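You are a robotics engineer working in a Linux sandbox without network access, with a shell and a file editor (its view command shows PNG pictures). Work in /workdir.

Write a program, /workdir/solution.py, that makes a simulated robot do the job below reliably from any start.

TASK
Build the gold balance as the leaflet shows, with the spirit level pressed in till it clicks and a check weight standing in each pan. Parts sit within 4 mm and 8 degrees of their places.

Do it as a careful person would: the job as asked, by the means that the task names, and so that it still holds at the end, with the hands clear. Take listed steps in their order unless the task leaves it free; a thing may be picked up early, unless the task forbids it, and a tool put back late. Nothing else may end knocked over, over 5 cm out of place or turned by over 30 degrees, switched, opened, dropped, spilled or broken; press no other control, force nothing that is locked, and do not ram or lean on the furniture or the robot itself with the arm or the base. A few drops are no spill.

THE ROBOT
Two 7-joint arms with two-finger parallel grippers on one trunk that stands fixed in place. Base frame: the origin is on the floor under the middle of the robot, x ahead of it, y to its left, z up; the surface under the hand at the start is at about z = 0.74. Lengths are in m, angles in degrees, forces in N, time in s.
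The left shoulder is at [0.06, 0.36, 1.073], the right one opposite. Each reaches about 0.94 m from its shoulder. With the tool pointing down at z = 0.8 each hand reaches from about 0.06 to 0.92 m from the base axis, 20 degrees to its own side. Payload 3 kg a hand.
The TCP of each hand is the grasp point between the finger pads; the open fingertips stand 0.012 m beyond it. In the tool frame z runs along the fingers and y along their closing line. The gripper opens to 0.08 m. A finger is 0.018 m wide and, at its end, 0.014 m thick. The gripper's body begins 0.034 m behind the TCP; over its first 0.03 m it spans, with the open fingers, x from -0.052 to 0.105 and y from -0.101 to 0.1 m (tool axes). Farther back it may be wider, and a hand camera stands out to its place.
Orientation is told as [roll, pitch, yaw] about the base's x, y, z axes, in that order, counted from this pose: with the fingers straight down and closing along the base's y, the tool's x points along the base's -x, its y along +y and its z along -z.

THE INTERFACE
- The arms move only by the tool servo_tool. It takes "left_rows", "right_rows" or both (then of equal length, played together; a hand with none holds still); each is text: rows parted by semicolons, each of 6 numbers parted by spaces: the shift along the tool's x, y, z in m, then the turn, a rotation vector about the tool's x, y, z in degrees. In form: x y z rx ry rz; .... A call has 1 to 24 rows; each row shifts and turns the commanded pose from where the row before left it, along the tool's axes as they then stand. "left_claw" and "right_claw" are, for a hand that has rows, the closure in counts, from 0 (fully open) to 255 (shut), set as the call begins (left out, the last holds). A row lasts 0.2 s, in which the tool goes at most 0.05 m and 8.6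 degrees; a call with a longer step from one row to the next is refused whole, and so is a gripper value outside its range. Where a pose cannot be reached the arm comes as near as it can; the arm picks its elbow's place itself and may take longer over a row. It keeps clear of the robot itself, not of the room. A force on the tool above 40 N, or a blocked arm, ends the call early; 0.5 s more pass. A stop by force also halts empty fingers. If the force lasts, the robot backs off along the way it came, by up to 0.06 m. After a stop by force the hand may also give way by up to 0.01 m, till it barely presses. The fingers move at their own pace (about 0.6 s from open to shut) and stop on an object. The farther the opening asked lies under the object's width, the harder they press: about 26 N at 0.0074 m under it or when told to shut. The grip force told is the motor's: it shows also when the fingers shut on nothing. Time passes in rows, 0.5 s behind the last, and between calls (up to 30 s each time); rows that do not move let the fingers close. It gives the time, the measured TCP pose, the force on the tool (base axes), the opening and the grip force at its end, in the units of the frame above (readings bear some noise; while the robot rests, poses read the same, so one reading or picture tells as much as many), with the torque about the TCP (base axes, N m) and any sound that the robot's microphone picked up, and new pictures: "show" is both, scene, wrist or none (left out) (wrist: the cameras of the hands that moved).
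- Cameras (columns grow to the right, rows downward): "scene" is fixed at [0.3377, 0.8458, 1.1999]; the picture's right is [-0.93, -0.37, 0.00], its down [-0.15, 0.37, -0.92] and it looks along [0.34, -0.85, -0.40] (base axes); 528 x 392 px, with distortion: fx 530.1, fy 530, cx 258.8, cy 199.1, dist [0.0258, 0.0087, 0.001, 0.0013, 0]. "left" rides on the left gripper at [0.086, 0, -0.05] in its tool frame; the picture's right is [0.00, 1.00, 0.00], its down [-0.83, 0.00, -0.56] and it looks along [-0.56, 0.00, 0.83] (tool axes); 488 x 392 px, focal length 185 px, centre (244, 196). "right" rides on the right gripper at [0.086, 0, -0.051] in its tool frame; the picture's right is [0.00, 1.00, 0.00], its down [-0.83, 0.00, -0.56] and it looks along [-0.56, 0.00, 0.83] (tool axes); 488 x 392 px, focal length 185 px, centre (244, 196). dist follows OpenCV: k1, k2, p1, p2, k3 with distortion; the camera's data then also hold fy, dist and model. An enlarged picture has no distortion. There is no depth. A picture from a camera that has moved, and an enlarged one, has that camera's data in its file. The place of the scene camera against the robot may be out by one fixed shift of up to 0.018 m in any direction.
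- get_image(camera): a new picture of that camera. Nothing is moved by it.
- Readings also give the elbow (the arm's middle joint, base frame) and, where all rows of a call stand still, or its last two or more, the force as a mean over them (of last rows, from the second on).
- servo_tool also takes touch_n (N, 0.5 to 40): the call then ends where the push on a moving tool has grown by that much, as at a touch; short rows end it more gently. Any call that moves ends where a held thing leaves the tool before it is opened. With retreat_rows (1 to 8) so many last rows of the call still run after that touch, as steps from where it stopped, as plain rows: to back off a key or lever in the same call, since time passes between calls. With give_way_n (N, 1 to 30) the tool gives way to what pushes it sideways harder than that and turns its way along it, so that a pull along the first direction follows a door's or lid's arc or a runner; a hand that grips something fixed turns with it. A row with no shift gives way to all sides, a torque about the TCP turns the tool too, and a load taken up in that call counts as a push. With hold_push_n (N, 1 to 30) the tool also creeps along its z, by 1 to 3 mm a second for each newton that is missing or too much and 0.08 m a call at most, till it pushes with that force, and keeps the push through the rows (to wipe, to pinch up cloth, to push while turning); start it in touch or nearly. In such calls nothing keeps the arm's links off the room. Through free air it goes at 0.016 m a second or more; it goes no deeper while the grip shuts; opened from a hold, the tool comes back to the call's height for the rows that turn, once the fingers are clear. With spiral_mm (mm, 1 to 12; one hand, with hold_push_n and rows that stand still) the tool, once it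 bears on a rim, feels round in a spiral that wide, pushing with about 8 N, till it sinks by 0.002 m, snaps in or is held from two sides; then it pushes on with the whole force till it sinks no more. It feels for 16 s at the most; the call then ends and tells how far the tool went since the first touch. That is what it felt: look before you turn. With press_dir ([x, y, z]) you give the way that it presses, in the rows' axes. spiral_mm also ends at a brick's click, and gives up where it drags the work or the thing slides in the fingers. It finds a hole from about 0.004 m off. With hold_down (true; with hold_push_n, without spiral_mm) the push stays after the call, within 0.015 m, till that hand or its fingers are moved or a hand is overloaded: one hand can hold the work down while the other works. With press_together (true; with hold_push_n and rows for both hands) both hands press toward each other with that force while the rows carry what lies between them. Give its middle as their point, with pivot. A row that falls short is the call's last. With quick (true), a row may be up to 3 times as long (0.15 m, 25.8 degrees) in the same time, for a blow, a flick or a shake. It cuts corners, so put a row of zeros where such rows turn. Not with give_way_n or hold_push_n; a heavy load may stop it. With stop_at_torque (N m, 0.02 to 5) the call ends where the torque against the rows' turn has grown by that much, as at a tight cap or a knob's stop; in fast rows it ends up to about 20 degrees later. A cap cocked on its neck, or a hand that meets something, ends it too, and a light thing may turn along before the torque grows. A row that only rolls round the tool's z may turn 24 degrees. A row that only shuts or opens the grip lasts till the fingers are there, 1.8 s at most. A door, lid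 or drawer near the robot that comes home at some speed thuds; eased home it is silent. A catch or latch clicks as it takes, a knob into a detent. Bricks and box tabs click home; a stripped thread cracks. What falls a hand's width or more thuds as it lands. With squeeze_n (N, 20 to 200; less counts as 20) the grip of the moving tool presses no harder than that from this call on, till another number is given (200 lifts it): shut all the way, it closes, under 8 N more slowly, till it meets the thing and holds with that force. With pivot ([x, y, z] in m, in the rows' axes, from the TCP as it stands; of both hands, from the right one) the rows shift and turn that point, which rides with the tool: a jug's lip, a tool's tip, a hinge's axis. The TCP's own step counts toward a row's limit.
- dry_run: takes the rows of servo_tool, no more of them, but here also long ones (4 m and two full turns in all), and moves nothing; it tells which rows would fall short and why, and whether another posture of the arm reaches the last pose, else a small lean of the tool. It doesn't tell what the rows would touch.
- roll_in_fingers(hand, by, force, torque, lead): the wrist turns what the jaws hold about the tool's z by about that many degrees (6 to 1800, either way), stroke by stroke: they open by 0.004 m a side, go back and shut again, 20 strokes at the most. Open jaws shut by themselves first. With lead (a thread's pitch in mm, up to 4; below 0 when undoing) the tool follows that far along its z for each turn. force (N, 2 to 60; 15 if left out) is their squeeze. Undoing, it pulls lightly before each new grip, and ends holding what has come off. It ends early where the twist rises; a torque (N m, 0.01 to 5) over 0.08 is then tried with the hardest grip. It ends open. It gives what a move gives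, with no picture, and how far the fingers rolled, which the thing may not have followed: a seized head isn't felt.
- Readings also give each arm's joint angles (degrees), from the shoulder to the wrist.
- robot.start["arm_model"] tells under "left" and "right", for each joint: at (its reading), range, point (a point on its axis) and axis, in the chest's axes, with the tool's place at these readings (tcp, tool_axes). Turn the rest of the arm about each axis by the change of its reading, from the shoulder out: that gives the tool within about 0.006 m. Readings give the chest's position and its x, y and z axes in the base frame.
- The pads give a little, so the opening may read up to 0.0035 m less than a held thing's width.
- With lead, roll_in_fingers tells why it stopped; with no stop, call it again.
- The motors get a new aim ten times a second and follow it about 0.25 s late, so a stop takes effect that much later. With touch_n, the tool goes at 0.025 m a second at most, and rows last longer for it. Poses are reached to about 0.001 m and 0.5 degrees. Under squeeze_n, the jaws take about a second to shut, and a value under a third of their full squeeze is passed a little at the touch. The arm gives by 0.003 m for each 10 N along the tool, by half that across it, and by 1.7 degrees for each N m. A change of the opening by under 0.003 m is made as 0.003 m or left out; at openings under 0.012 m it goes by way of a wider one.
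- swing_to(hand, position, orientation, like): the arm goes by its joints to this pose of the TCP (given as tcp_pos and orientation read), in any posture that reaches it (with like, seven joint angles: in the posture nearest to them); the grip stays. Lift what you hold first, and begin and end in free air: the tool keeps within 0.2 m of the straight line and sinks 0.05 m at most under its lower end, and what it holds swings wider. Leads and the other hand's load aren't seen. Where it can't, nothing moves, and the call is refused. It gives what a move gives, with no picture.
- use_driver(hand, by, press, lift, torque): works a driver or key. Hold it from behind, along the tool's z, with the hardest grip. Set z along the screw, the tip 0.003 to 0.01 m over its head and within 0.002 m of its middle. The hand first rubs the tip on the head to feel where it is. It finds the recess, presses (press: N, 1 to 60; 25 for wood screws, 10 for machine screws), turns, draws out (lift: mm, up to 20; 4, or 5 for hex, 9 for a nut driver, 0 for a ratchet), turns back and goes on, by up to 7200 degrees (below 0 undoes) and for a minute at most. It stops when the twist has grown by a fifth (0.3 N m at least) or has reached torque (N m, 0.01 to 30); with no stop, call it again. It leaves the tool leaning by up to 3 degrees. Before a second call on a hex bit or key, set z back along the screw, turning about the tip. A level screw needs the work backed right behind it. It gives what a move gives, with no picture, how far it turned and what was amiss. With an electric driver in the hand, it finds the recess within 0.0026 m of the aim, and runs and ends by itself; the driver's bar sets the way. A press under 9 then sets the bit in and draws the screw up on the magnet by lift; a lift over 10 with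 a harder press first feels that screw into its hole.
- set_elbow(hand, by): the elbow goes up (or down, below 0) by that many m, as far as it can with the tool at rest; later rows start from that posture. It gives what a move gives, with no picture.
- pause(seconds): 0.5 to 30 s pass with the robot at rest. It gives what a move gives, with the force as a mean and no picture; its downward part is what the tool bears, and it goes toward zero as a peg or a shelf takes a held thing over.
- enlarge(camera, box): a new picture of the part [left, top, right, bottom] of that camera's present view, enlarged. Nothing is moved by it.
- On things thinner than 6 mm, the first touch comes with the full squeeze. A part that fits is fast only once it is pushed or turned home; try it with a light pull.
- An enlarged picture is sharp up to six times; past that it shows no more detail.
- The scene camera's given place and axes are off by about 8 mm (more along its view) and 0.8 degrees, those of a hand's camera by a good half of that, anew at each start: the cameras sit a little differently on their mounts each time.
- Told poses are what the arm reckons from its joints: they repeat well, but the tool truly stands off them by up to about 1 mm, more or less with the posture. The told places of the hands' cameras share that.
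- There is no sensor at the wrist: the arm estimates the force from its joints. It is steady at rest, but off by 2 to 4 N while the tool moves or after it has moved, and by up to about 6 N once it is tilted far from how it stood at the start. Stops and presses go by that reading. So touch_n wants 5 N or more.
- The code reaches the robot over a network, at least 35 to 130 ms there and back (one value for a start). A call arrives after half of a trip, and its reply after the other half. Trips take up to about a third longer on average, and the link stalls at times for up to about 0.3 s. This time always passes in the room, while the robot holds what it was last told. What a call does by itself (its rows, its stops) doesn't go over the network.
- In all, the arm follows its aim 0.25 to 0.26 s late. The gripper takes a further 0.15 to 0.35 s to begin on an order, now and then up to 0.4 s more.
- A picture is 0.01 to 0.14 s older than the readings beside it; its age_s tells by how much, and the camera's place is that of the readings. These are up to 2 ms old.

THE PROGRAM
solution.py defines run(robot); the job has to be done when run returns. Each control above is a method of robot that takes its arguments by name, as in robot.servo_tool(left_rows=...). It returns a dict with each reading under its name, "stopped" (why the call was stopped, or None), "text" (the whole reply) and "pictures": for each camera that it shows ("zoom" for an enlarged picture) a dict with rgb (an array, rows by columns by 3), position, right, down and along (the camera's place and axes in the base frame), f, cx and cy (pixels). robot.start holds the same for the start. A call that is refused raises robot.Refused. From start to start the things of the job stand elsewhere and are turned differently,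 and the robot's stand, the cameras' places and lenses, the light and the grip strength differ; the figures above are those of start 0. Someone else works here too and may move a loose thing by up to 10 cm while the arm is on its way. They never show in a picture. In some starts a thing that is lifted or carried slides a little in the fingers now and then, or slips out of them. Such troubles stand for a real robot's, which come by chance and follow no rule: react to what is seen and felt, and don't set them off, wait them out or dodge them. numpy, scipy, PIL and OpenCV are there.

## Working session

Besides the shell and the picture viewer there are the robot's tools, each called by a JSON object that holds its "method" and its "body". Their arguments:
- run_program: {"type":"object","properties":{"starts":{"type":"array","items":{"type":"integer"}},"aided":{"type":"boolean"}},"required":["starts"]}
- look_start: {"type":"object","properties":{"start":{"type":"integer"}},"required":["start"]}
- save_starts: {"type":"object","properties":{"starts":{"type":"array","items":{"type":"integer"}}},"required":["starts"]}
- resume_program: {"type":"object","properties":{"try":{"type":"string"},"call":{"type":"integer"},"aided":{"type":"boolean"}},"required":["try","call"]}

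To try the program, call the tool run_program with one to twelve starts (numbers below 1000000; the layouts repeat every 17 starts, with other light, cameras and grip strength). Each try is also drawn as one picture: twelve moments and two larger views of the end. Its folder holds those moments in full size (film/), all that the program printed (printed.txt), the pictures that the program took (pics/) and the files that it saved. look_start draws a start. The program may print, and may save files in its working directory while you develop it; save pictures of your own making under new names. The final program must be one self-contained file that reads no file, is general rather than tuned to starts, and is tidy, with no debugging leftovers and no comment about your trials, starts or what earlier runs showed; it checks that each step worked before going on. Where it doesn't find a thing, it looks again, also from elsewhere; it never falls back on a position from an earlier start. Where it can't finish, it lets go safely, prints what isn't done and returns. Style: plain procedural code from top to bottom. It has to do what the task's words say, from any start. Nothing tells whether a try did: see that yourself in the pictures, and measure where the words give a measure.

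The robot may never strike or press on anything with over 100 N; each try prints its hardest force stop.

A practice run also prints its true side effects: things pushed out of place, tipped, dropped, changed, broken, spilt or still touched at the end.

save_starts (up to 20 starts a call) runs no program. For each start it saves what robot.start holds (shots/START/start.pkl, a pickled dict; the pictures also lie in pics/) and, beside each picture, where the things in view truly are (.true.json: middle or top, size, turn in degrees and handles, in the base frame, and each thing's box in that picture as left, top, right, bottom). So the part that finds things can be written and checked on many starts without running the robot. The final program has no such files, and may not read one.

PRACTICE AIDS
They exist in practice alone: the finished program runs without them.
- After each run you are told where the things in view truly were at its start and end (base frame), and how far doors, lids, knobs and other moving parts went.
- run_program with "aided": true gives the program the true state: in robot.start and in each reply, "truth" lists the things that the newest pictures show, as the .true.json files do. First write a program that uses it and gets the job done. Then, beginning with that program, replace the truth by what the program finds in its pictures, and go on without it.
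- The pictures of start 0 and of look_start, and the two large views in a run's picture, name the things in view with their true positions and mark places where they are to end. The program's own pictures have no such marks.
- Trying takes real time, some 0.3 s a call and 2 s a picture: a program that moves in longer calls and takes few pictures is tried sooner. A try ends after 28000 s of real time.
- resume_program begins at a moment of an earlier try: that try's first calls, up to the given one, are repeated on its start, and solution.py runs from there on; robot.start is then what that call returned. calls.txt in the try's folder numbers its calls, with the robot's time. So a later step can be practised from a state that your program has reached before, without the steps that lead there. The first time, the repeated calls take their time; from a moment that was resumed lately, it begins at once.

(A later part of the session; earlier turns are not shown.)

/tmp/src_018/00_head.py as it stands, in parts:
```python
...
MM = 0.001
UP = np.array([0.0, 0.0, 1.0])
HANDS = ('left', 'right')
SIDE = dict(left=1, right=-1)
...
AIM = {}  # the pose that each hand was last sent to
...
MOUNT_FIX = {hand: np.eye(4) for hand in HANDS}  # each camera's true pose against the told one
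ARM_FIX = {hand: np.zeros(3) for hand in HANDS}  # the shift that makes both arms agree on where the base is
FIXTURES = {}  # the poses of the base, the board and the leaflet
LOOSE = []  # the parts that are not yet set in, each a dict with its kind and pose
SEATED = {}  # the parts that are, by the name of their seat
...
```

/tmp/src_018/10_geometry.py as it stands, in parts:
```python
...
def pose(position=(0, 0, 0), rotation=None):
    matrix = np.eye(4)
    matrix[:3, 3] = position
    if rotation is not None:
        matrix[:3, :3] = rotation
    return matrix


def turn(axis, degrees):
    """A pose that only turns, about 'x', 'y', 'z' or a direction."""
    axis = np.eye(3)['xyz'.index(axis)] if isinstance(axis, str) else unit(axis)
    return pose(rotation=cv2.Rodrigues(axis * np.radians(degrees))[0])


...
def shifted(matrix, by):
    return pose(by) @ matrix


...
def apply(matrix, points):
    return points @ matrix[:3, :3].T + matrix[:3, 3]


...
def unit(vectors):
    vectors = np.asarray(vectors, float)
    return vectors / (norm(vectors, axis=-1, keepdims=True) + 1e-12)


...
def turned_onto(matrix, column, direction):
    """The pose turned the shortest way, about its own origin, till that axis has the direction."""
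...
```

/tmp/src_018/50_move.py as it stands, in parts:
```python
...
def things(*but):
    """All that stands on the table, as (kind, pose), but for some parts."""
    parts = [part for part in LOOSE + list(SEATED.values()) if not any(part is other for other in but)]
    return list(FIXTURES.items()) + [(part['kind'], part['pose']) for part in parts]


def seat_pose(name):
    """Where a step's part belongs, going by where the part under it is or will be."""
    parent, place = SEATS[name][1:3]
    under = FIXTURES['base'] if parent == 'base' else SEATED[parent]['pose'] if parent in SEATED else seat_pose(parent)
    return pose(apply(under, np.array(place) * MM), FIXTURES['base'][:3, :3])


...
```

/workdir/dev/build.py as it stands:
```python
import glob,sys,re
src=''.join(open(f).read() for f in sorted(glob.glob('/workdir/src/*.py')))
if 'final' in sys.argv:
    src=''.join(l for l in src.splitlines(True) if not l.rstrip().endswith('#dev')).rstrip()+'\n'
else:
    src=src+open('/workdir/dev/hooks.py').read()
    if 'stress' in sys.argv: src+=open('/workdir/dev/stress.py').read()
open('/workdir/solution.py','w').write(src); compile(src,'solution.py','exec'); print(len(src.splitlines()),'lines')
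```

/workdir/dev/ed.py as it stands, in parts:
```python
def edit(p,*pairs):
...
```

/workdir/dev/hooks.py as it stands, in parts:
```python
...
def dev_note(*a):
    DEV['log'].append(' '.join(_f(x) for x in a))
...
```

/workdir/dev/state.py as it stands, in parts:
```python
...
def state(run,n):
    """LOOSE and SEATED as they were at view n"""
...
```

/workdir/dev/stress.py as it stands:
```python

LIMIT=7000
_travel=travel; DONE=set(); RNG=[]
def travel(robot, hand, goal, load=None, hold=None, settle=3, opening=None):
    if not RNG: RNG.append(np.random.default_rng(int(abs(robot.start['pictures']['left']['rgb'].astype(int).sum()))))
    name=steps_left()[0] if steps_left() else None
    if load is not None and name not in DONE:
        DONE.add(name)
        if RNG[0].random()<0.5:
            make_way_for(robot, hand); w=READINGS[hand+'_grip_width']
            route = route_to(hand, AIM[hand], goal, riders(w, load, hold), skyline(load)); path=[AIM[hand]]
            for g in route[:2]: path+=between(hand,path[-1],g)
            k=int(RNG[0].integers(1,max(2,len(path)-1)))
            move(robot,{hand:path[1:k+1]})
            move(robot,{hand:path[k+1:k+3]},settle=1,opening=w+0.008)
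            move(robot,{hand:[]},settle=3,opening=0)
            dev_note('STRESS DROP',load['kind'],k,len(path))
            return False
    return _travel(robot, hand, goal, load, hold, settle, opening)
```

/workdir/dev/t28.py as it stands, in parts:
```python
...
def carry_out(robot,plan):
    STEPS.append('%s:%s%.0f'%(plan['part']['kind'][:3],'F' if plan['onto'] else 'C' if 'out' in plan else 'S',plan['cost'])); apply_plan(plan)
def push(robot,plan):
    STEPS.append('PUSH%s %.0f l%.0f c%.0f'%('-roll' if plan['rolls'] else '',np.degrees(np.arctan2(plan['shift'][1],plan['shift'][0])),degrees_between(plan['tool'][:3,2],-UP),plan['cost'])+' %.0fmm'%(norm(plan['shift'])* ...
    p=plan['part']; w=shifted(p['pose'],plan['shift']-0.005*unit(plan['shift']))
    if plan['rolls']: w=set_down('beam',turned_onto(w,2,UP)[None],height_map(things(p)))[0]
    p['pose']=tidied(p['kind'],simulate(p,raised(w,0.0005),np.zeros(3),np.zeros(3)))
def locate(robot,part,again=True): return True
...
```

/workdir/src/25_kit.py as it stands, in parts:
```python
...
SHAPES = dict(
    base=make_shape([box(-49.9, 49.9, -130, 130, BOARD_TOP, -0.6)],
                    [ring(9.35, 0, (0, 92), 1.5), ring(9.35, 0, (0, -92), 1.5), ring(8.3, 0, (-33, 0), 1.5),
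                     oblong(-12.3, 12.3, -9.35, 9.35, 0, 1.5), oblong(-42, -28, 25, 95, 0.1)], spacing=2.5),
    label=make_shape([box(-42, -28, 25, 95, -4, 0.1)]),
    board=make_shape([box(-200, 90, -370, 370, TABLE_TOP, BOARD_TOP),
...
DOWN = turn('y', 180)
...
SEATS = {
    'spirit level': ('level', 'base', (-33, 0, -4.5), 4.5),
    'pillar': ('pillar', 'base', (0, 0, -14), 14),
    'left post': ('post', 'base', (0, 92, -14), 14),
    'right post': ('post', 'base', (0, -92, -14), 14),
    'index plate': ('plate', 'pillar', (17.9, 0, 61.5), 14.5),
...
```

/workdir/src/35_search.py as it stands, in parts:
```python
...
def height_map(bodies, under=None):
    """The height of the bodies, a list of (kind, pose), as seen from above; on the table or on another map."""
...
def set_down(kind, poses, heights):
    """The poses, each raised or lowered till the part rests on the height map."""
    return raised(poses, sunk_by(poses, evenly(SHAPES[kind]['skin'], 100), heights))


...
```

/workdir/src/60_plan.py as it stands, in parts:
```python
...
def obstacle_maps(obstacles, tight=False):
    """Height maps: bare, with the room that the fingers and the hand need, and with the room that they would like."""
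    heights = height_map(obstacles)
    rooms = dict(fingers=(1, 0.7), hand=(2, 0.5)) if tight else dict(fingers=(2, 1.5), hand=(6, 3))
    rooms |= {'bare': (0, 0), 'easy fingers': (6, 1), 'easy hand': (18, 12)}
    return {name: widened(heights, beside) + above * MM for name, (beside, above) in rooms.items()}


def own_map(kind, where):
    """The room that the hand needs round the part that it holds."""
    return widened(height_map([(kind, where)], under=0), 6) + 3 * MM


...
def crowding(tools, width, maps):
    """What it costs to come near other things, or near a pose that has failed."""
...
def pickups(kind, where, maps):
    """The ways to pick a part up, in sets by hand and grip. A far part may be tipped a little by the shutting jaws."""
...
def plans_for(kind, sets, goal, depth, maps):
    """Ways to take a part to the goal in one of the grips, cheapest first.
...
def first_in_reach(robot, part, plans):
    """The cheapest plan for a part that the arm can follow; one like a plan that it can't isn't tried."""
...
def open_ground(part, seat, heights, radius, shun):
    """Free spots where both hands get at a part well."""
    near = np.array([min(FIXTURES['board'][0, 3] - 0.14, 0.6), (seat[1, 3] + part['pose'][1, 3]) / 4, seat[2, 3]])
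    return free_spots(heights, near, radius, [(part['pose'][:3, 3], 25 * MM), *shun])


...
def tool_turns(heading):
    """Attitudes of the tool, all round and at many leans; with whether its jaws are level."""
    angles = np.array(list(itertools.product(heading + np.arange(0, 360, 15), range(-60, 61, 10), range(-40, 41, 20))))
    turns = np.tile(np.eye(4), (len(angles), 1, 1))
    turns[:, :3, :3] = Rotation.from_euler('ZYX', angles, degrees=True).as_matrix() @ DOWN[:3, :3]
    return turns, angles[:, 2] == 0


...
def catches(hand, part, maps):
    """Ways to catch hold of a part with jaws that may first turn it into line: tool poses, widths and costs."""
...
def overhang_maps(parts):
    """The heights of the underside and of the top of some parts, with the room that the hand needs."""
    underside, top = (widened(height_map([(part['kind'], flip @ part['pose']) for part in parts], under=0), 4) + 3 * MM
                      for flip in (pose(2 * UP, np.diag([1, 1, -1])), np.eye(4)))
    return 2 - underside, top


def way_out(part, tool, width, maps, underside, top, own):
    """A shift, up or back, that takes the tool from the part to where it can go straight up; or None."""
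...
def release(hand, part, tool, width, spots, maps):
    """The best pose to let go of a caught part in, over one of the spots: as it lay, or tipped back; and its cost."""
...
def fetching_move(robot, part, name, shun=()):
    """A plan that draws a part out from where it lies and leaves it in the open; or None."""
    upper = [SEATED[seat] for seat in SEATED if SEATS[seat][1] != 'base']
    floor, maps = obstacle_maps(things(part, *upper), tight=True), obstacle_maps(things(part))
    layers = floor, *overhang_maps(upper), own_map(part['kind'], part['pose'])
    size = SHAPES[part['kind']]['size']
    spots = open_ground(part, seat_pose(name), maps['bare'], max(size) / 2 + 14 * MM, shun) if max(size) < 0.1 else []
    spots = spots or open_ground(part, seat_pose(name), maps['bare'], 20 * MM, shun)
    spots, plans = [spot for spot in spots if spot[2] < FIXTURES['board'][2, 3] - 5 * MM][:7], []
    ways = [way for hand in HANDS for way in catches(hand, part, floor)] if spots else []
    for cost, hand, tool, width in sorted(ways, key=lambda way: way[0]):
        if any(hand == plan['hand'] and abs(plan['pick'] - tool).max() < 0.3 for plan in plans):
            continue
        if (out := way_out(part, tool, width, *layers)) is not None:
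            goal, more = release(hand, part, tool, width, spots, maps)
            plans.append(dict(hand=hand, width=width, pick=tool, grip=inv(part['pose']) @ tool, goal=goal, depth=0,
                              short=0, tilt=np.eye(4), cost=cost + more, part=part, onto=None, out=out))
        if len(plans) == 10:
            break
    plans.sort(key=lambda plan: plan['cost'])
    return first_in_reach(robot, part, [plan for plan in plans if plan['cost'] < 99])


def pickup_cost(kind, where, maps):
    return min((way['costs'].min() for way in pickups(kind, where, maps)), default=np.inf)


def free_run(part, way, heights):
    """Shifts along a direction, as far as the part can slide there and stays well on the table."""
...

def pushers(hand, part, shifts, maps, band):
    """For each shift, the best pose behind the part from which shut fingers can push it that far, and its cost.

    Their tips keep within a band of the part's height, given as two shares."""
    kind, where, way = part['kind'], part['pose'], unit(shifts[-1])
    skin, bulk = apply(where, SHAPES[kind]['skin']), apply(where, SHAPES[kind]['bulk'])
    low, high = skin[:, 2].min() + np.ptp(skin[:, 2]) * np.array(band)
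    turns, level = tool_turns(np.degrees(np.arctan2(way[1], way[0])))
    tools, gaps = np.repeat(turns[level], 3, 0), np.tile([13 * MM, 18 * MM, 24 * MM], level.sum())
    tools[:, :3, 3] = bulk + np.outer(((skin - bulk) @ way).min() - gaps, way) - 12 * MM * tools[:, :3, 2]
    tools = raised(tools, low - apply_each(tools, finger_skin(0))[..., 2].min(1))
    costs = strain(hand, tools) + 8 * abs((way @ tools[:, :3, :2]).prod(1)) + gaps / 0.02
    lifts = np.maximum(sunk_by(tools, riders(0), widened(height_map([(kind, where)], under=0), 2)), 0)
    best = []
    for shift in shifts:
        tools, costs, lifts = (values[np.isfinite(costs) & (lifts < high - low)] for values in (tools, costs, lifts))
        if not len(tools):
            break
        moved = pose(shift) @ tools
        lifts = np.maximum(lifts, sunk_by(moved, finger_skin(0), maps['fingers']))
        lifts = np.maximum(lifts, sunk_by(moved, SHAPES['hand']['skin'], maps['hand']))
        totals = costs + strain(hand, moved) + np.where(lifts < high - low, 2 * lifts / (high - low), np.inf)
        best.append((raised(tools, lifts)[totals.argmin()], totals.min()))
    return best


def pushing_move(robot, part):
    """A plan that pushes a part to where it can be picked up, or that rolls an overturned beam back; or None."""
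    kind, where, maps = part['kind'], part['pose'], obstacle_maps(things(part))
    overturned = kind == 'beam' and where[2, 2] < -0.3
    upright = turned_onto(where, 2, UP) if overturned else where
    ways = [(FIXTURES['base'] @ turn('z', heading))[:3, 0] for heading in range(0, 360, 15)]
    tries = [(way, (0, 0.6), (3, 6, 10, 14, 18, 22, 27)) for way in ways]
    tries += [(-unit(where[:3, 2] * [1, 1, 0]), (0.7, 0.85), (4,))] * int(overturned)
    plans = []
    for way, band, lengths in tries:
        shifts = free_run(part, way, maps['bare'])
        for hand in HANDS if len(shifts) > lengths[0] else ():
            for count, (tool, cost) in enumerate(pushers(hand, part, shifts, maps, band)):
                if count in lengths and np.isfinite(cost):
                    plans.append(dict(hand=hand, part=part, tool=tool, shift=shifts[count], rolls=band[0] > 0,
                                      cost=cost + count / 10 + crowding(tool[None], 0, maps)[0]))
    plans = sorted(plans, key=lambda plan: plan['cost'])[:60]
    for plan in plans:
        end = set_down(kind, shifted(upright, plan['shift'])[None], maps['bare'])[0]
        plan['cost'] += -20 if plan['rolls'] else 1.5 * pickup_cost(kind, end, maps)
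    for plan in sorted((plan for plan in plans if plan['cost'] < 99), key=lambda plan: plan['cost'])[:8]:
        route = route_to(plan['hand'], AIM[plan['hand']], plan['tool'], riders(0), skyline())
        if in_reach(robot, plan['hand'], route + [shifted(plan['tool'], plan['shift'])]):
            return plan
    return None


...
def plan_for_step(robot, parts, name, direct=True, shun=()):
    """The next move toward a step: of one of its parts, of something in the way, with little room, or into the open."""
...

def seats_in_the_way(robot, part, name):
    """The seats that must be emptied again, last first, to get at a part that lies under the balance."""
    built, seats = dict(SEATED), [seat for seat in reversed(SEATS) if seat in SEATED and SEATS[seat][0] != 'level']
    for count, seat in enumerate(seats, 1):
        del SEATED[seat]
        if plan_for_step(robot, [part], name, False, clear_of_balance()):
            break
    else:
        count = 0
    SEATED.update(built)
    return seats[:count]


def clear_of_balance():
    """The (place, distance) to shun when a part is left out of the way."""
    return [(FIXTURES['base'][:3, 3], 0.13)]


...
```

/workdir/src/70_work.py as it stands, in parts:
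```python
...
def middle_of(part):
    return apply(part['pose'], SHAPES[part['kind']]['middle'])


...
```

View /workdir/runs/022_start105/film.png

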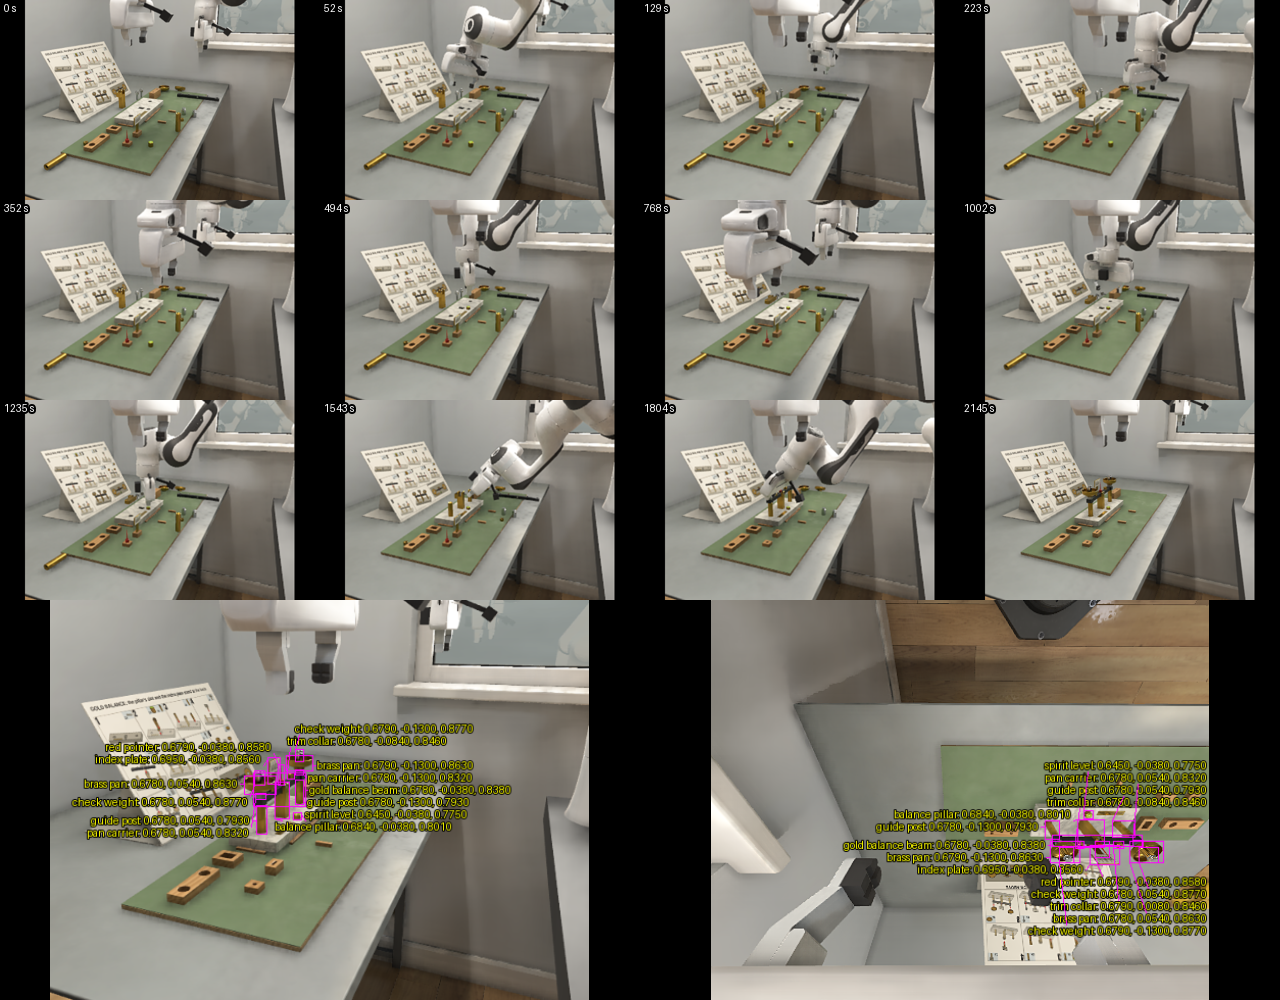

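```bash
cd /workdir && cat dev/ed.py && python - <<'E'
exec(open('/workdir/dev/ed.py').read())
edit('src/60_plan.py',
(('def pushers(hand','    turns, level = tool_turns(np.degrees(np.arctan2(way[1]'),
'''def pushers(hand, part, shifts, maps):
    """For each shift, the best pose behind the part from which shut fingers can push it that far, and its cost."""
    kind, where, way = part['kind'], part['pose'], unit(shifts[-1])
    skin, bulk = apply(where, SHAPES[kind]['skin']), apply(where, SHAPES[kind]['bulk'])
    low, most_lift = skin[:, 2].min(), 0.6 * np.ptp(skin[:, 2])
'''),
("np.isfinite(costs) & (lifts < high - low)","np.isfinite(costs) & (lifts < most_lift)"),
("np.where(lifts < high - low, 2 * lifts / (high - low), np.inf)","np.where(lifts < most_lift, 2 * lifts / most_lift, np.inf)"),
(('def pushing_move(robot','    for plan in sorted((plan for plan in plans if plan[\'cost\'] < 99)'),
'''def pushing_move(robot, part):
    """A plan that pushes a part to where it can be picked up; or None."""
    kind, maps, plans = part['kind'], obstacle_maps(things(part)), []
    for heading, hand in itertools.product(range(0, 360, 15), HANDS):
        shifts = free_run(part, (FIXTURES['base'] @ turn('z', heading))[:3, 0], maps['bare'])
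        for count, (tool, cost) in enumerate(pushers(hand, part, shifts, maps) if len(shifts) > 3 else []):
            if count in (3, 6, 10, 14, 18, 22, 27) and np.isfinite(cost):
                cost += count / 10 + crowding(tool[None], 0, maps)[0]
                plans.append(dict(hand=hand, part=part, tool=tool, shift=shifts[count], cost=cost))
    plans = sorted(plans, key=lambda plan: plan['cost'])[:60]
    for plan in plans:
        end = set_down(kind, shifted(part['pose'], plan['shift'])[None], maps['bare'])[0]
        plan['cost'] += 1.5 * pickup_cost(kind, end, maps)
'''),
(('def seats_in_the_way','def clear_of_balance'),
'''def seats_in_the_way(robot, part, name):
    """The seats that must be emptied again, last first, to get at a part that lies under the balance."""
    built, seats = dict(SEATED), [seat for seat in reversed(SEATS) if seat in SEATED and SEATS[seat][0] != 'level']
    needed = 0
    for count, seat in enumerate(seats, 1):
        del SEATED[seat]
        if plan_for_step(robot, [part], name, False, clear_of_balance()):
            needed = count
            break
    SEATED.update(built)
    return seats[:needed]


'''))
E
sed -n '/^def pushers/,/^# ---/p' src/60_plan.py; sed -n '/^def seats_in_the_way/,/^def gets/p' src/60_plan.py; grep -n "turned_onto" src/*.py; sed -n '/^def holder_places/,/^def [a-z_]*(/p' src/*.py | head -40
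```

```text
def edit(p,*pairs):
    p='/workdir/'+p; s=open(p).read()
    for a,b in pairs:
        if isinstance(a,tuple):
            i=s.index(a[0]); j=s.index(a[1],i+1) if a[1] else len(s); s=s[:i]+b+s[j:]
        else:
            assert a in s,(p,a); s=s.replace(a,b)
    open(p,'w').write(s)
def pushers(hand, part, shifts, maps):
    """For each shift, the best pose behind the part from which shut fingers can push it that far, and its cost."""
    kind, where, way = part['kind'], part['pose'], unit(shifts[-1])
    skin, bulk = apply(where, SHAPES[kind]['skin']), apply(where, SHAPES[kind]['bulk'])
    low, most_lift = skin[:, 2].min(), 0.6 * np.ptp(skin[:, 2])
    turns, level = tool_turns(np.degrees(np.arctan2(way[1], way[0])))
    tools, gaps = np.repeat(turns[level], 3, 0), np.tile([13 * MM, 18 * MM, 24 * MM], level.sum())
    tools[:, :3, 3] = bulk + np.outer(((skin - bulk) @ way).min() - gaps, way) - 12 * MM * tools[:, :3, 2]
    tools = raised(tools, low - apply_each(tools, finger_skin(0))[..., 2].min(1))
    costs = strain(hand, tools) + 8 * abs((way @ tools[:, :3, :2]).prod(1)) + gaps / 0.02
    lifts = np.maximum(sunk_by(tools, riders(0), widened(height_map([(kind, where)], under=0), 2)), 0)
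    best = []
    for shift in shifts:
        tools, costs, lifts = (values[np.isfinite(costs) & (lifts < most_lift)] for values in (tools, costs, lifts))
        if not len(tools):
            break
        moved = pose(shift) @ tools
        lifts = np.maximum(lifts, sunk_by(moved, finger_skin(0), maps['fingers']))
        lifts = np.maximum(lifts, sunk_by(moved, SHAPES['hand']['skin'], maps['hand']))
        totals = costs + strain(hand, moved) + np.where(lifts < most_lift, 2 * lifts / most_lift, np.inf)
        best.append((raised(tools, lifts)[totals.argmin()], totals.min()))
    return best


def pushing_move(robot, part):
    """A plan that pushes a part to where it can be picked up; or None."""
    kind, maps, plans = part['kind'], obstacle_maps(things(part)), []
    for heading, hand in itertools.product(range(0, 360, 15), HANDS):
        shifts = free_run(part, (FIXTURES['base'] @ turn('z', heading))[:3, 0], maps['bare'])
        for count, (tool, cost) in enumerate(pushers(hand, part, shifts, maps) if len(shifts) > 3 else []):
            if count in (3, 6, 10, 14, 18, 22, 27) and np.isfinite(cost):
                cost += count / 10 + crowding(tool[None], 0, maps)[0]
                plans.append(dict(hand=hand, part=part, tool=tool, shift=shifts[count], cost=cost))
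    plans = sorted(plans, key=lambda plan: plan['cost'])[:60]
    for plan in plans:
        end = set_down(kind, shifted(part['pose'], plan['shift'])[None], maps['bare'])[0]
        plan['cost'] += 1.5 * pickup_cost(kind, end, maps)
    for plan in sorted((plan for plan in plans if plan['cost'] < 99), key=lambda plan: plan['cost'])[:8]:
        route = route_to(plan['hand'], AIM[plan['hand']], plan['tool'], riders(0), skyline())
        if in_reach(robot, plan['hand'], route + [shifted(plan['tool'], plan['shift'])]):
            return plan
    return None


# ---------------------------------------------------------------- choosing the next move
def seats_in_the_way(robot, part, name):
    """The seats that must be emptied again, last first, to get at a part that lies under the balance."""
    built, seats = dict(SEATED), [seat for seat in reversed(SEATS) if seat in SEATED and SEATS[seat][0] != 'level']
    needed = 0
    for count, seat in enumerate(seats, 1):
        del SEATED[seat]
        if plan_for_step(robot, [part], name, False, clear_of_balance()):
            needed = count
            break
    SEATED.update(built)
    return seats[:needed]


def clear_of_balance():
    """The (place, distance) to shun when a part is left out of the way."""
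    return [(FIXTURES['base'][:3, 3], 0.13)]


def gets_hemmed_in(part):
src/10_geometry.py:62:def turned_onto(matrix, column, direction):
src/35_search.py:330:    return turned_onto(where @ pose(pivot), 2, direction) @ pose(-pivot)
def holder_places(kind):
    """Where a kind of part can stand in the board's holders, as (pose, depth)."""
    places, depth = HOLDERS.get(kind, ((), 0))
    return [(FIXTURES['board'] @ pose(np.array(place) * MM) @ turn('z', yaw), depth * MM)
            for place in places for yaw in ((0,) if SHAPES[kind]['round'] else (0, 180))]


def open_seats(kind):
```

```bash
cd /workdir && cat > dev/rescue.py <<'E'

LIMIT=7000
_pfs=plan_for_step; _siw=seats_in_the_way; _ge=gather_early; TRAP=[]; ONCE=[]
def gather_early(robot):
    _ge(robot)
    rng=np.random.default_rng(int(abs(robot.start['pictures']['left']['rgb'].astype(int).sum())))
    lying=[p for p in LOOSE if p['pose'][2,2]<0.5 or p['kind'] in ('level','beam')]
    for i in rng.permutation(len(lying))[:3]:
        plan=pushing_move(robot,lying[i]); dev_note('TEST PUSH',lying[i]['kind'],middle_of(lying[i])*1000,bool(plan))
        if plan: push(robot,plan)
    goal=FIXTURES['base']@pose((0,0.045*rng.choice([-1,1]),0))
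    for part in [p for p in LOOSE if p['kind']=='collar']:
        maps=obstacle_maps(things(part)); plan=first_in_reach(robot,part,plans_for('collar',pickups('collar',part['pose'],maps),goal,0,maps))
        if plan:
            carry_out(robot,plan|dict(part=part,onto=None)); TRAP.append(part); dev_note('TEST TRAP'); break
def plan_for_step(robot, parts, name, direct=True, shun=()):
    if 'beam' in SEATED and len(parts)==1 and parts[0]['kind']=='collar' and norm((middle_of(parts[0])-FIXTURES['base'][:3,3])*[3,1,2])<0.07 and middle_of(parts[0])[2]<FIXTURES['base'][2,3]+0.02: return None
    if name=='right weight' and not ONCE and not shun: return None
    return _pfs(robot,parts,name,direct,shun)
def seats_in_the_way(robot, part, name):
    if name=='right weight':
        ONCE.append(1); return ['left weight','right pan','left pan','right carrier','left carrier','pointer']
    return _siw(robot,part,name)
_pm=pushing_move
def pushing_move(robot,part):
    return None if TRAP else _pm(robot,part)
E
sed -i "s#    if 'stress' in sys.argv: src+=open('/workdir/dev/stress.py').read()#    for k in ('stress','rescue'):\n        if k in sys.argv: src+=open('/workdir/dev/%s.py'%k).read()#" dev/build.py && python dev/build.py rescue && pgrep -af "dev/t2"
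```

```text
2346 lines
```

{"method": "run_program", "body": {"starts": [114,115,116], "aided": true}}

```text
start 114: the program ran to its end; ended at 1588 s after 667 calls; force stops 0; side effects: none; picture: runs/023_start114/film.png
truly, at the start (base frame, m): balance pillar middle [0.804, 0.052, 0.792], turned -9.0 degrees; gold balance beam middle [0.565, -0.057, 0.764], turned 67.0 degrees; index plate middle [0.652, 0.152, 0.787], turned -90.0 degrees; red pointer middle [0.653, 0.222, 0.777], turned -90.0 degrees; guide post middle [0.722, 0.123, 0.783], turned 45.0 degrees; trim collar middle [0.548, 0.246, 0.754], turned -66.0 degrees; pan carrier middle [0.821, -0.042, 0.752], turned 130.0 degrees; brass pan middle [0.516, -0.357, 0.756], turned 129.0 degrees; check weight middle [0.578, -0.275, 0.764], turned -33.0 degrees; guide post middle [0.634, 0.302, 0.783], turned -133.0 degrees; trim collar middle [0.63, 0.092, 0.754], turned -169.0 degrees; pan carrier middle [0.82, -0.245, 0.753], turned -115.0 degrees; brass pan middle [0.618, -0.362, 0.761], turned -78.0 degrees; check weight middle [0.604, -0.204, 0.764], turned 42.0 degrees; spirit level middle [0.805, 0.32, 0.756], turned -170.0 degrees; balance job board middle [0.673, -0.038, 0.763], turned -90.0 degrees
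truly, at the end (base frame, m): balance pillar middle [0.734, -0.037, 0.801], turned -90.0 degrees; gold balance beam middle [0.728, -0.037, 0.838], turned -91.0 degrees; index plate middle [0.749, -0.037, 0.856], turned -90.0 degrees; red pointer middle [0.653, 0.222, 0.777], turned -90.0 degrees; guide post middle [0.728, 0.054, 0.793], turned 34.0 degrees; trim collar middle [0.583, 0.007, 0.754], turned -21.0 degrees; pan carrier middle [0.568, 0.065, 0.756], turned -132.0 degrees; brass pan middle [0.516, -0.357, 0.756], turned 130.0 degrees; check weight middle [0.578, -0.275, 0.764], turned -33.0 degrees; guide post middle [0.728, -0.129, 0.793], turned 110.0 degrees; trim collar middle [0.728, -0.083, 0.778], turned -166.0 degrees; pan carrier middle [0.822, -0.221, 0.753], turned -112.0 degrees; brass pan middle [0.618, -0.362, 0.761], turned -78.0 degrees; check weight middle [0.604, -0.204, 0.764], turned 42.0 degrees; spirit level middle [0.695, -0.038, 0.775], turned 174.0 degrees
Not set in: beam, left collar, right collar, pointer, left carrier, right carrier, left pan, right pan, left weight, right weight.

start 115: the program ran to its end; ended at 2241 s after 1137 calls; force stops 0; side effects: gb pan0 is still touched; picture: runs/023_start115/film.png
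truly, at the start (base frame, m): balance pillar middle [0.686, 0.142, 0.792], turned 166.0 degrees; gold balance beam middle [0.468, 0.057, 0.76], turned -113.0 degrees; index plate middle [0.552, 0.152, 0.787], turned -90.0 degrees; red pointer middle [0.553, 0.222, 0.777], turned -90.0 degrees; guide post middle [0.7, 0.327, 0.783], turned -128.0 degrees; trim collar middle [0.671, 0.282, 0.754], turned -138.0 degrees; pan carrier middle [0.707, -0.197, 0.755], turned -112.0 degrees; brass pan middle [0.495, -0.38, 0.761], turned 15.0 degrees; check weight middle [0.465, -0.148, 0.764], turned -133.0 degrees; guide post middle [0.509, 0.289, 0.783], turned 137.0 degrees; trim collar middle [0.45, 0.33, 0.754], turned 96.0 degrees; pan carrier middle [0.701, -0.299, 0.756], turned 38.0 degrees; brass pan middle [0.578, -0.305, 0.761], turned -81.0 degrees; check weight middle [0.554, -0.04, 0.764], turned -179.0 degrees; spirit level middle [0.615, 0.316, 0.756], turned -156.0 degrees; balance base middle [0.628, -0.038, 0.761], turned -90.0 degrees
truly, at the end (base frame, m): balance pillar middle [0.634, -0.038, 0.801], turned -90.0 degrees; gold balance beam middle [0.628, -0.038, 0.838], turned -90.0 degrees; index plate middle [0.648, -0.038, 0.856], turned -90.0 degrees; red pointer middle [0.628, -0.037, 0.858], turned 158.0 degrees; guide post middle [0.628, -0.13, 0.793], turned -160.0 degrees; trim collar middle [0.628, 0.008, 0.846], turned -110.0 degrees; pan carrier middle [0.629, -0.13, 0.831], turned 143.0 degrees; brass pan middle [0.629, -0.13, 0.862], turned 44.0 degrees; check weight middle [0.629, -0.13, 0.877], turned 159.0 degrees; guide post middle [0.628, 0.054, 0.793], turned 98.0 degrees; trim collar middle [0.628, -0.084, 0.846], turned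 0.0 degrees; pan carrier middle [0.629, 0.054, 0.833], turned -68.0 degrees; brass pan middle [0.629, 0.054, 0.863], turned -25.0 degrees; check weight middle [0.628, 0.053, 0.878], turned -145.0 degrees; spirit level middle [0.595, -0.038, 0.775], turned -169.0 degrees; balance base middle [0.628, -0.038, 0.761], turned -90.0 degrees
l(rows, options)  #dev
    ~~~~~~~~^^^^^^^^^^^^^^^
  File "solution.py", line 2289, in dev_call
    if READINGS['t']>LIMIT or time.time()-DEV['t0']>3000: raise TimeoutError('dev limit')
                                                          ^^^^^^^^^^^^^^^^^^^^^^^^^^^^^^^
TimeoutError: dev limit

start 116: the program ran to its end; ended at 2340 s after 1113 calls; force stops 0; side effects: gb pan0 is still touched; picture: runs/023_start116/film.png
truly, at the start (base frame, m): balance pillar middle [0.829, -0.015, 0.783], turned 115.0 degrees; gold balance beam middle [0.553, -0.056, 0.76], turned -15.0 degrees; index plate middle [0.652, 0.102, 0.787], turned -90.0 degrees; red pointer middle [0.653, 0.172, 0.777], turned -90.0 degrees; guide post middle [0.858, 0.191, 0.749], turned -88.0 degrees; trim collar middle [0.565, -0.182, 0.754], turned -150.0 degrees; pan carrier middle [0.819, -0.231, 0.753], turned -114.0 degrees; brass pan middle [0.534, -0.243, 0.761], turned -88.0 degrees; check weight middle [0.716, -0.27, 0.764], turned -140.0 degrees; guide post middle [0.64, 0.046, 0.783], turned 70.0 degrees; trim collar middle [0.628, 0.248, 0.754], turned -162.0 degrees; pan carrier middle [0.815, -0.181, 0.754], turned 75.0 degrees; brass pan middle [0.651, -0.299, 0.761], turned 99.0 degrees; check weight middle [0.558, -0.134, 0.764], turned -128.0 degrees; spirit level middle [0.73, 0.138, 0.756], turned 147.0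 degrees; balance job board middle [0.673, -0.088, 0.763], turned -90.0 degrees
truly, at the end (base frame, m): balance pillar middle [0.734, -0.088, 0.801], turned -90.0 degrees; gold balance beam middle [0.728, -0.088, 0.838], turned 90.0 degrees; index plate middle [0.748, -0.087, 0.856], turned -90.0 degrees; red pointer middle [0.728, -0.087, 0.858], turned -113.0 degrees; guide post middle [0.728, -0.18, 0.793], turned -12.0 degrees; trim collar middle [0.728, -0.042, 0.846], turned -166.0 degrees; pan carrier middle [0.727, -0.18, 0.833], turned 70.0 degrees; brass pan middle [0.727, -0.18, 0.884], turned -66.0 degrees; check weight middle [0.568, -0.133, 0.764], turned -43.0 degrees; guide post middle [0.728, 0.004, 0.793], turned 83.0 degrees; trim collar middle [0.728, -0.133, 0.846], turned 43.0 degrees; pan carrier middle [0.729, 0.004, 0.831], turned -101.0 degrees; brass pan middle [0.73, 0.004, 0.862], turned 135.0 degrees; check weight middle [0.584, 0.002, 0.764], turned -93.0 degrees; spirit level middle [0.695, -0.088, 0.775], turned 172.0 degrees; balance base middle [0.728, -0.088, 0.761], turned -90.0 degrees
l(rows, options)  #dev
    ~~~~~~~~^^^^^^^^^^^^^^^
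  File "solution.py", line 2289, in dev_call
    if READINGS['t']>LIMIT or time.time()-DEV['t0']>3000: raise TimeoutError('dev limit')
                                                          ^^^^^^^^^^^^^^^^^^^^^^^^^^^^^^^
TimeoutError: dev limit
```

```bash
cd /workdir; for s in 114; do echo == $s; grep -nE "TEST|PUSH|DIG|NO PLAN|STEP|DROPPED|TAKING|END|^plan|inspected" runs/023_start$s/log.txt | cut -c1-200; done
```

```text
== 114
25:plan carrier right STOP [586 50 765] t100 6.9 w7 grip [-10 0 15] lean11 tw20 -> lean24 tw102 
34:TEST PUSH carrier [821.1 -244.6 752.6] True
35:PUSH carrier right 2.82 <[812.6 -268.4 763.7] [-0.00 170.0 0.00]> [-0.00 30.0 -0.00]
37:TEST PUSH beam [565.0 -56.1 763.9] True
38:PUSH beam left 1.27 <[478.6 -107.1 759.4] [90.0 155.9 -0.00]> [26.0 15.0 0.00]
41:TEST PUSH level [805.2 321.5 756.6] True
42:PUSH level left 1.47 <[805.3 347.4 762.3] [-0.00 180.0 0.00]> [0.00 -30.0 0.00]
45:plan collar right STOP [729 -82 773] t0 2.22 w15 grip [0 0 14] lean1 tw-21 -> lean0 tw-0 
52:TEST TRAP
53:plan level left final 0.98 w16 grip [0 0 17] lean0 tw-4 -> lean0 tw9 
66:STEP spirit level 865.7
67:plan pillar left final 1.60 w36 grip [6 2 67] lean15 tw13 -> lean15 tw-60 
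77:STEP pillar 897.2
78:plan post left final 0.29 w18 grip [0 0 38] lean5 tw-7 -> lean5 tw-20 
90:STEP left post 949.9
91:plan post left final 2.31 w18 grip [1 1 62] lean20 tw78 -> lean20 tw-9 
102:STEP right post 988.8
103:plan plate right final 1.23 w3 grip [0 -1 58] lean5 tw49 -> lean5 tw65 
113:STEP index plate 1023.7
114:plan beam left final 2.75 w11 grip [0 55 15] lean14 tw-68 -> lean10 tw117 
124:STEP beam 1068.5
125:plan collar left final 2.16 w15 grip [0 0 14] lean0 tw6 -> lean0 tw-17 
135:STEP left collar 1104.3
136:NO PLAN collar <[728.6 -82.3 772.6] [0.04 1.11 -4.4]>
140:DIG [left collar beam]
142:plan collar left STOP [584 8 749] t0 2.23 w15 grip [0 0 14] lean1 tw-24 -> lean0 tw56 
153:NO PLAN collar <[728.9 -81.8 772.7] [0.55 0.47 -98.7]>
156:STEP beam 1379.6
157:plan collar left final 2.10 w15 grip [0 0 14] lean1 tw50 -> lean0 tw-17 
167:STEP left collar 1415.8
168:DIG [left collar beam]
170:plan collar left STOP [584 8 749] t0 2.27 w15 grip [0 0 14] lean1 tw-39 -> lean0 tw56 
181:NO PLAN collar <[729.3 -81.9 772.5] [-1.23 0.09 172.0]>
183:END 1587.5 real 2315.0 cpu 690.5
```

```bash
cd /workdir && for s in 115 116; do echo == $s; grep -nE -A4 "^PUSH" runs/023_start$s/log.txt | cut -c1-200;  grep -nE "TEST|DIG|NO PLAN|STEP|DROPPED|TAKING|END" runs/023_start$s/log.txt | cut -c1-200; done
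```

```text
== 115
29:PUSH beam right 1.33 <[424.7 97.7 762.3] [-69.0 166.3 0.00]> [21.2 -21.2 0.00]
30-located@134 right beam beam 0.52 [468.3 56.7 759.2] err[0.26 -0.25 -0.78] tilt 1/0
31-ELBOW right [17.5 26.8 25.6 119.5 -18.7 37.7 -47.3]
32-located@137 right beam beam 0.54 [468.2 56.6 759.9] err[0.20 -0.40 -0.07] tilt 1/0
33-TEST PUSH carrier [707.5 -197.3 755.7] True
34:PUSH carrier right 2.08 <[700.3 -164.3 762.3] [-0.09 180.0 0.00]> [0.03 -30.0 0.00]
35-located@140 right carrier carrier 0.53 [710.5 -214.8 754.7] err[0.47 -0.82 -0.32] tilt 74/74
36-TEST PUSH carrier [700.7 -299.8 756.2] True
37:PUSH carrier right 1.50 <[705.1 -266.1 762.2] [-0.09 180.0 0.00]> [0.03 -30.0 0.00]
38-located@143 right carrier carrier 0.59 [696.5 -313.9 755.7] err[0.48 -0.93 -0.29] tilt 80/80
39-plan collar left STOP [628 7 773] t0 2.79 w15 grip [0 0 14] lean5 tw98 -> lean5 tw9 
40-pregrasp@146 collar 0.79 [0.42 0.13 0.01]
41-grasped 14.2 15.0 [-0.56 -0.14 0.21]
28:TEST PUSH beam [467.9 56.3 760.0] True
33:TEST PUSH carrier [707.5 -197.3 755.7] True
36:TEST PUSH carrier [700.7 -299.8 756.2] True
47:TEST TRAP
62:STEP spirit level 731.9
73:STEP pillar 767.2
84:STEP left post 804.2
95:STEP right post 839.6
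106:STEP index plate 874.3
117:STEP beam 908.3
128:STEP left collar 949.5
129:NO PLAN collar <[628.5 6.1 772.9] [1.85 1.15 -116.4]>
134:DIG [left collar beam]
166:STEP beam 1262.2
177:STEP left collar 1300.8
189:STEP right collar 1336.7
200:STEP pointer 1370.7
221:STEP left carrier 1451.6
231:STEP right carrier 1487.6
242:STEP left pan 1522.4
253:STEP right pan 1556.8
265:STEP left weight 1588.6
266:NO PLAN weight <[464.8 -149.0 747.2] [-0.28 1.47 21.9]>
273:DIG [left weight right pan left pan right carrier left carrier pointer]
344:STEP pointer 2039.7
355:STEP left carrier 2075.1
366:STEP right carrier 2108.7
377:STEP left pan 2145.6
387:STEP right pan 2179.5
398:STEP left weight 2216.8
438:END 2240.7 real 3002.6 cpu 665.7
== 116
25:PUSH carrier right 10.1 <[806.4 -199.0 767.3] [132.0 -101.1 23.3]> [-0.05 30.0 -0.00]
26-located@87 right carrier carrier 0.55 [818.5 -155.6 752.9] err[-0.52 -0.64 -0.08] tilt 63/63
27-TEST PUSH beam [552.9 -56.0 760.1] True
28:PUSH beam right 1.33 <[506.2 22.8 762.3] [-46.7 173.8 0.00]> [15.0 -26.0 0.00]
29-located@90 right beam beam 0.52 [552.8 -56.0 760.1] err[-0.25 -0.03 0.14] tilt 0/0
30-located@93 right beam beam 0.54 [552.7 -55.9 759.9] err[-0.31 0.06 -0.15] tilt 0/0
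31-TEST PUSH carrier [818.6 -231.1 752.5] True
32:PUSH carrier right 3.0 <[802.3 -197.9 763.7] [-22.3 168.6 1.96]> [7.8 -29.0 0.00]
33-located@96 right carrier carrier 0.55 [825.6 -248.6 752.7] err[-0.44 -0.59 -0.34] tilt 63/63
34-plan collar left STOP [728 -43 773] t0 1.95 w15 grip [0 0 14] lean3 tw161 -> lean5 tw9 
35-  posture left [79 84 -78 111 86 78 119] elbow [0.20 0.07 1.09]
36-  posture left [78 84 -78 111 86 78 119] elbow [0.20 0.07 1.09]
24:TEST PUSH carrier [815.0 -181.2 754.0] True
27:TEST PUSH beam [552.9 -56.0 760.1] True
31:TEST PUSH carrier [818.6 -231.1 752.5] True
53:TEST TRAP
69:STEP spirit level 730.5
81:STEP pillar 774.9
92:STEP left post 811.8
110:STEP right post 915.5
122:STEP index plate 952.8
133:STEP beam 986.7
144:STEP left collar 1021.2
145:NO PLAN collar <[727.1 -43.8 772.7] [-0.81 0.65 102.1]>
149:DIG [left collar beam]
186:STEP beam 1392.9
197:STEP left collar 1426.4
208:STEP right collar 1458.5
219:STEP pointer 1493.2
236:STEP left carrier 1569.5
246:STEP right carrier 1607.1
256:STEP left pan 1642.4
267:STEP right pan 1675.8
278:STEP left weight 1714.9
279:NO PLAN weight <[709.5 -322.2 748.6] [2.14 0.27 -165.5]>
284:DIG [left weight right pan left pan right carrier left carrier pointer]
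353:STEP pointer 2190.7
363:STEP left carrier 2234.2
374:STEP right carrier 2281.1
385:STEP left pan 2319.7
417:END 2339.7 real 3001.4 cpu 664.0
```

```bash
cd /workdir && python - <<'E'
exec(open('/workdir/dev/ed.py').read())
edit('src/60_plan.py',
("    tools[:, :3, 3] = bulk + np.outer(((skin - bulk) @ way).min() - gaps, way) - 12 * MM * tools[:, :3, 2]\n",
 "    rear = ((skin - bulk) @ way)[abs((skin - bulk) @ np.cross(UP, way)) < 12 * MM].min()\n    tools[:, :3, 3] = bulk + np.outer(rear - gaps, way) - 12 * MM * tools[:, :3, 2]\n"))
E
cat dev/state.py; cat > dev/t29.py <<'E'
exec(open('/workdir/dev/state.py').read())
make_way_for=lambda *a:None
D=pickle.load(open('/workdir/runs/023_start114/dev.pkl','rb'))
MOUNT_FIX.update(D['fix']); ARM_FIX.update(D['arm']); FIXTURES.update(D['fixtures']); LOOSE[:]=D['loose']; SEATED.update(D['seated'])
for h in HANDS: AIM[h]=pose((0.43,0.03+0.4*SIDE[h],1.1))@DOWN
beam=[p for p in LOOSE if p['kind']=='beam'][0]; col=[p for p in LOOSE if p['kind']=='collar' and p['pose'][0,3]>0.7][0]
print([(p['kind'],(middle_of(p)*1000).round()) for p in LOOSE])
shun=clear_of_balance()+[(middle_of(col),0.11)]
maps=obstacle_maps(things(beam))
print('spots',np.round(open_ground(beam,seat_pose('beam'),maps['bare'],20*MM,shun),3))
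t=time.time(); p=fetching_move(R,beam,'beam',shun); print(p and (p['cost'],p['goal'][:3,3]),time.time()-t)
upper=[SEATED[s] for s in SEATED if SEATS[s][1]!='base']
floor=obstacle_maps(things(beam,*upper),tight=True); layers=floor,*overhang_maps(upper),own_map('beam',beam['pose'])
ways=sorted([w for h in HANDS for w in catches(h,beam,floor)],key=lambda w:w[0]); print(len(ways))
spots=open_ground(beam,seat_pose('beam'),maps['bare'],20*MM,shun); spots=[s for s in spots if s[2]<FIXTURES['board'][2,3]-5*MM]
for c,h,tool,w in ways[:4]:
    print(c,h,way_out(beam,tool,w,*layers),release(h,beam,tool,w,spots[:7],maps)[1],release(h,beam,tool,w,spots,maps)[1])
E
OMP_NUM_THREADS=1 timeout 200 python dev/t29.py
```

```text
exec(open('/workdir/dev/load.py').read())
class Fake:
    Refused=ValueError
    def dry_run(self,**k): return dict(text='ok')
R=Fake()
def state(run,n):
    """LOOSE and SEATED as they were at view n"""
    D=load_dev(run); SEATED.clear(); LOOSE.clear()
    for k,p in D['views'][n]['things']:
        if k in ('base','board','leaflet'): continue
        part=dict(kind=k,pose=p); name=next((m for m in SEATS if SEATS[m][0]==k and m not in SEATED and sits(part,m)),None)
        if name: SEATED[name]=part
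        else: LOOSE.append(part)
    for h in HANDS: AIM[h]=pose((0.43, 0.03+0.4*SIDE[h], table_height() + 0.36)) @ DOWN; READINGS[h+'_joint angles']=[0]*7; READINGS[h+'_grip_width']=0.08
    DEV['log'].clear(); return D
def show(part,plans,n=6):
    for p in plans[:n]: dev_plan(part,dict(part=part,onto=1)|p if p else None)
    print('\n'.join(DEV['log'])); DEV['log'].clear()
[('pan', array([ 619., -361.,  760.])), ('pan', array([ 517., -356.,  755.])), ('pointer', array([653., 223., 777.])), ('collar', array([729., -82., 778.])), ('carrier', array([569.,  66., 755.])), ('carrier', array([ 823., -220.,  753.])), ('weight', array([ 605., -203.,  763.])), ('weight', array([ 578., -274.,  764.])), ('collar', array([584.,   8., 754.])), ('beam', array([729., -36., 837.]))]
spots [[ 0.58 -0.02  0.75]
 [ 0.55  0.02  0.75]
 [ 0.55 -0.07  0.75]
 [ 0.61  0.05  0.75]
 [ 0.58 -0.13  0.75]
 [ 0.58  0.1   0.75]
 [ 0.64  0.1   0.75]
 [ 0.63 -0.16  0.75]
 [ 0.55 -0.17  0.75]
 [ 0.61  0.14  0.75]
 [ 0.55  0.14  0.75]
 [ 0.69  0.13  0.75]
 [ 0.67 -0.19  0.75]
 [ 0.58  0.19  0.75]
 [ 0.58 -0.23  0.75]
 [ 0.64 -0.23  0.75]
 [ 0.67  0.19  0.75]
 [ 0.72 -0.22  0.75]
 [ 0.61  0.23  0.75]
 [ 0.55  0.23  0.75]
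 [ 0.61 -0.28  0.75]
 [ 0.69 -0.26  0.75]
 [ 0.7   0.23  0.75]
 [ 0.55 -0.29  0.75]
 [ 0.66  0.26  0.75]
 [ 0.58  0.28  0.75]
 [ 0.66 -0.31  0.75]
 [ 0.72 -0.31  0.75]
 [ 0.7   0.29  0.75]
 [ 0.57 -0.35  0.75]
 [ 0.69 -0.35  0.75]
 [ 0.76 -0.34  0.75]]
None 3.5337281227111816
219
0.6600905445520753 right None 0.7155199720946248 0.7155199720946248
0.6710443973626213 right None 0.7059190953437942 0.7059190953437942
0.6892367887202999 left None 0.6421991233158849 0.6421991233158849
0.7681827582296632 right None 0.7578944202692208 0.7578944202692208
```

```bash
cd /workdir && python - <<'E'
exec(open('/workdir/dev/ed.py').read())
edit('src/60_plan.py',
("    upper = [SEATED[seat] for seat in SEATED if SEATS[seat][1] != 'base']\n",
 "    upper = [other for seat, other in SEATED.items()\n             if SEATS[seat][1] != 'base' and (middle_of(other) - middle_of(part))[2] > 25 * MM]\n"))
s=open('dev/t28.py').read()
s=s.replace("'-roll' if plan['rolls'] else ''","''").replace("    if plan['rolls']: w=set_down('beam',turned_onto(w,2,UP)[None],height_map(things(p)))[0]\n","")
open('dev/t28.py','w').write(s)
E
export OMP_NUM_THREADS=1; timeout 100 python dev/t29.py | tail -6 | head -1
(timeout 170 python dev/t28.py 0 2 12 266 133 188 283 225 > /tmp/r0.txt 2>&1 &); timeout 170 python dev/t28.py 1 2 12 266 133 188 283 225 > /tmp/r1.txt 2>&1; sleep 5; cat /tmp/r0.txt /tmp/r1.txt
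```

```text
(np.float64(2.0207568235677287), array([ 0.58, -0.02,  0.75])) 4.289699077606201
12 ok beam bea:C7 bea:F2 [] 6s
133 FAIL beam  ['DIG []', 'DIG []'] 34s
283 ok pointer PUSH -90 l40 c11 30mm poi:C8 poi:S3 poi:F13 [] 17s
266 ok pillar PUSH 105 l20 c8 60mm pil:S10 pil:F7 [] 25s
188 ok pillar PUSH 0 l20 c18 100mm pil:F8 [] 14s
225 ok collar col:S2 bea:C2 col:C4 bea:F2 col:F2 col:F2 ['DIG [left collar beam]'] 55s
```

```bash
cd /workdir && python dev/build.py final && awk 'length>120' solution.py | wc -l; grep -nE "dev_|#dev|DEV|truth|pickle|open\(" solution.py; python -m pyflakes solution.py 2>&1 | head; python - <<'E'
import ast,builtins,re
src=open('/workdir/solution.py').read(); t=ast.parse(src)
defs=[n.name for n in t.body if isinstance(n,ast.FunctionDef)]
consts=[x.id for n in t.body if isinstance(n,ast.Assign) for tt in n.targets for x in ast.walk(tt) if isinstance(x,ast.Name)]
print('unused',[d for d in defs+consts if len(re.findall(r'\b'+d+r'\b',src))<2])
print('dups',[d for d in set(defs) if defs.count(d)>1])
import symtable
top=symtable.symtable(src,'s','exec'); known={s.get_name() for s in top.get_symbols() if s.is_assigned() or s.is_imported() or s.is_namespace()}|set(dir(builtins))
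def walk(tb):
    for s in tb.get_symbols():
        if s.is_global() and s.get_name() not in known: print('undefined',tb.get_name(),s.get_name())
        if tb.get_type()=='function' and s.is_local() and not s.is_referenced() and not s.is_free() and s.get_name()!='_' and not s.get_name().startswith('.') and not any(s.get_name() in [x.get_name() for x in c.get_symbols()] for c in tb.get_children()): print('unused local',tb.get_name(),s.get_name())
    for c in tb.get_children(): walk(c)
walk(top)
E
```

```text
2239 lines
0
python3.13: No module named pyflakes
unused ['run']
dups []
unused local oblong height
unused local make_shape skin
unused local make_shape lift
unused local fit cover
unused local poses_at kind
unused local poses_at rest
unused local poses_at anchor
unused local holder_places depth
unused local open_seats kind
unused local search yaws
unused local find_parts group
unused local close_maps point
unused local things but
unused local finger_poses opening
unused local move first
unused local route_to height
unused local look_at heights
unused local survey back
unused local survey middle
unused local survey ahead
unused local survey lean
unused local obstacle_maps heights
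unused local lift_needed widths
unused local genexpr flip
unused local forget part
unused local new_parts on_balance
unused local take_stock alike
unused local lower_into lag
unused local inspect covered
```

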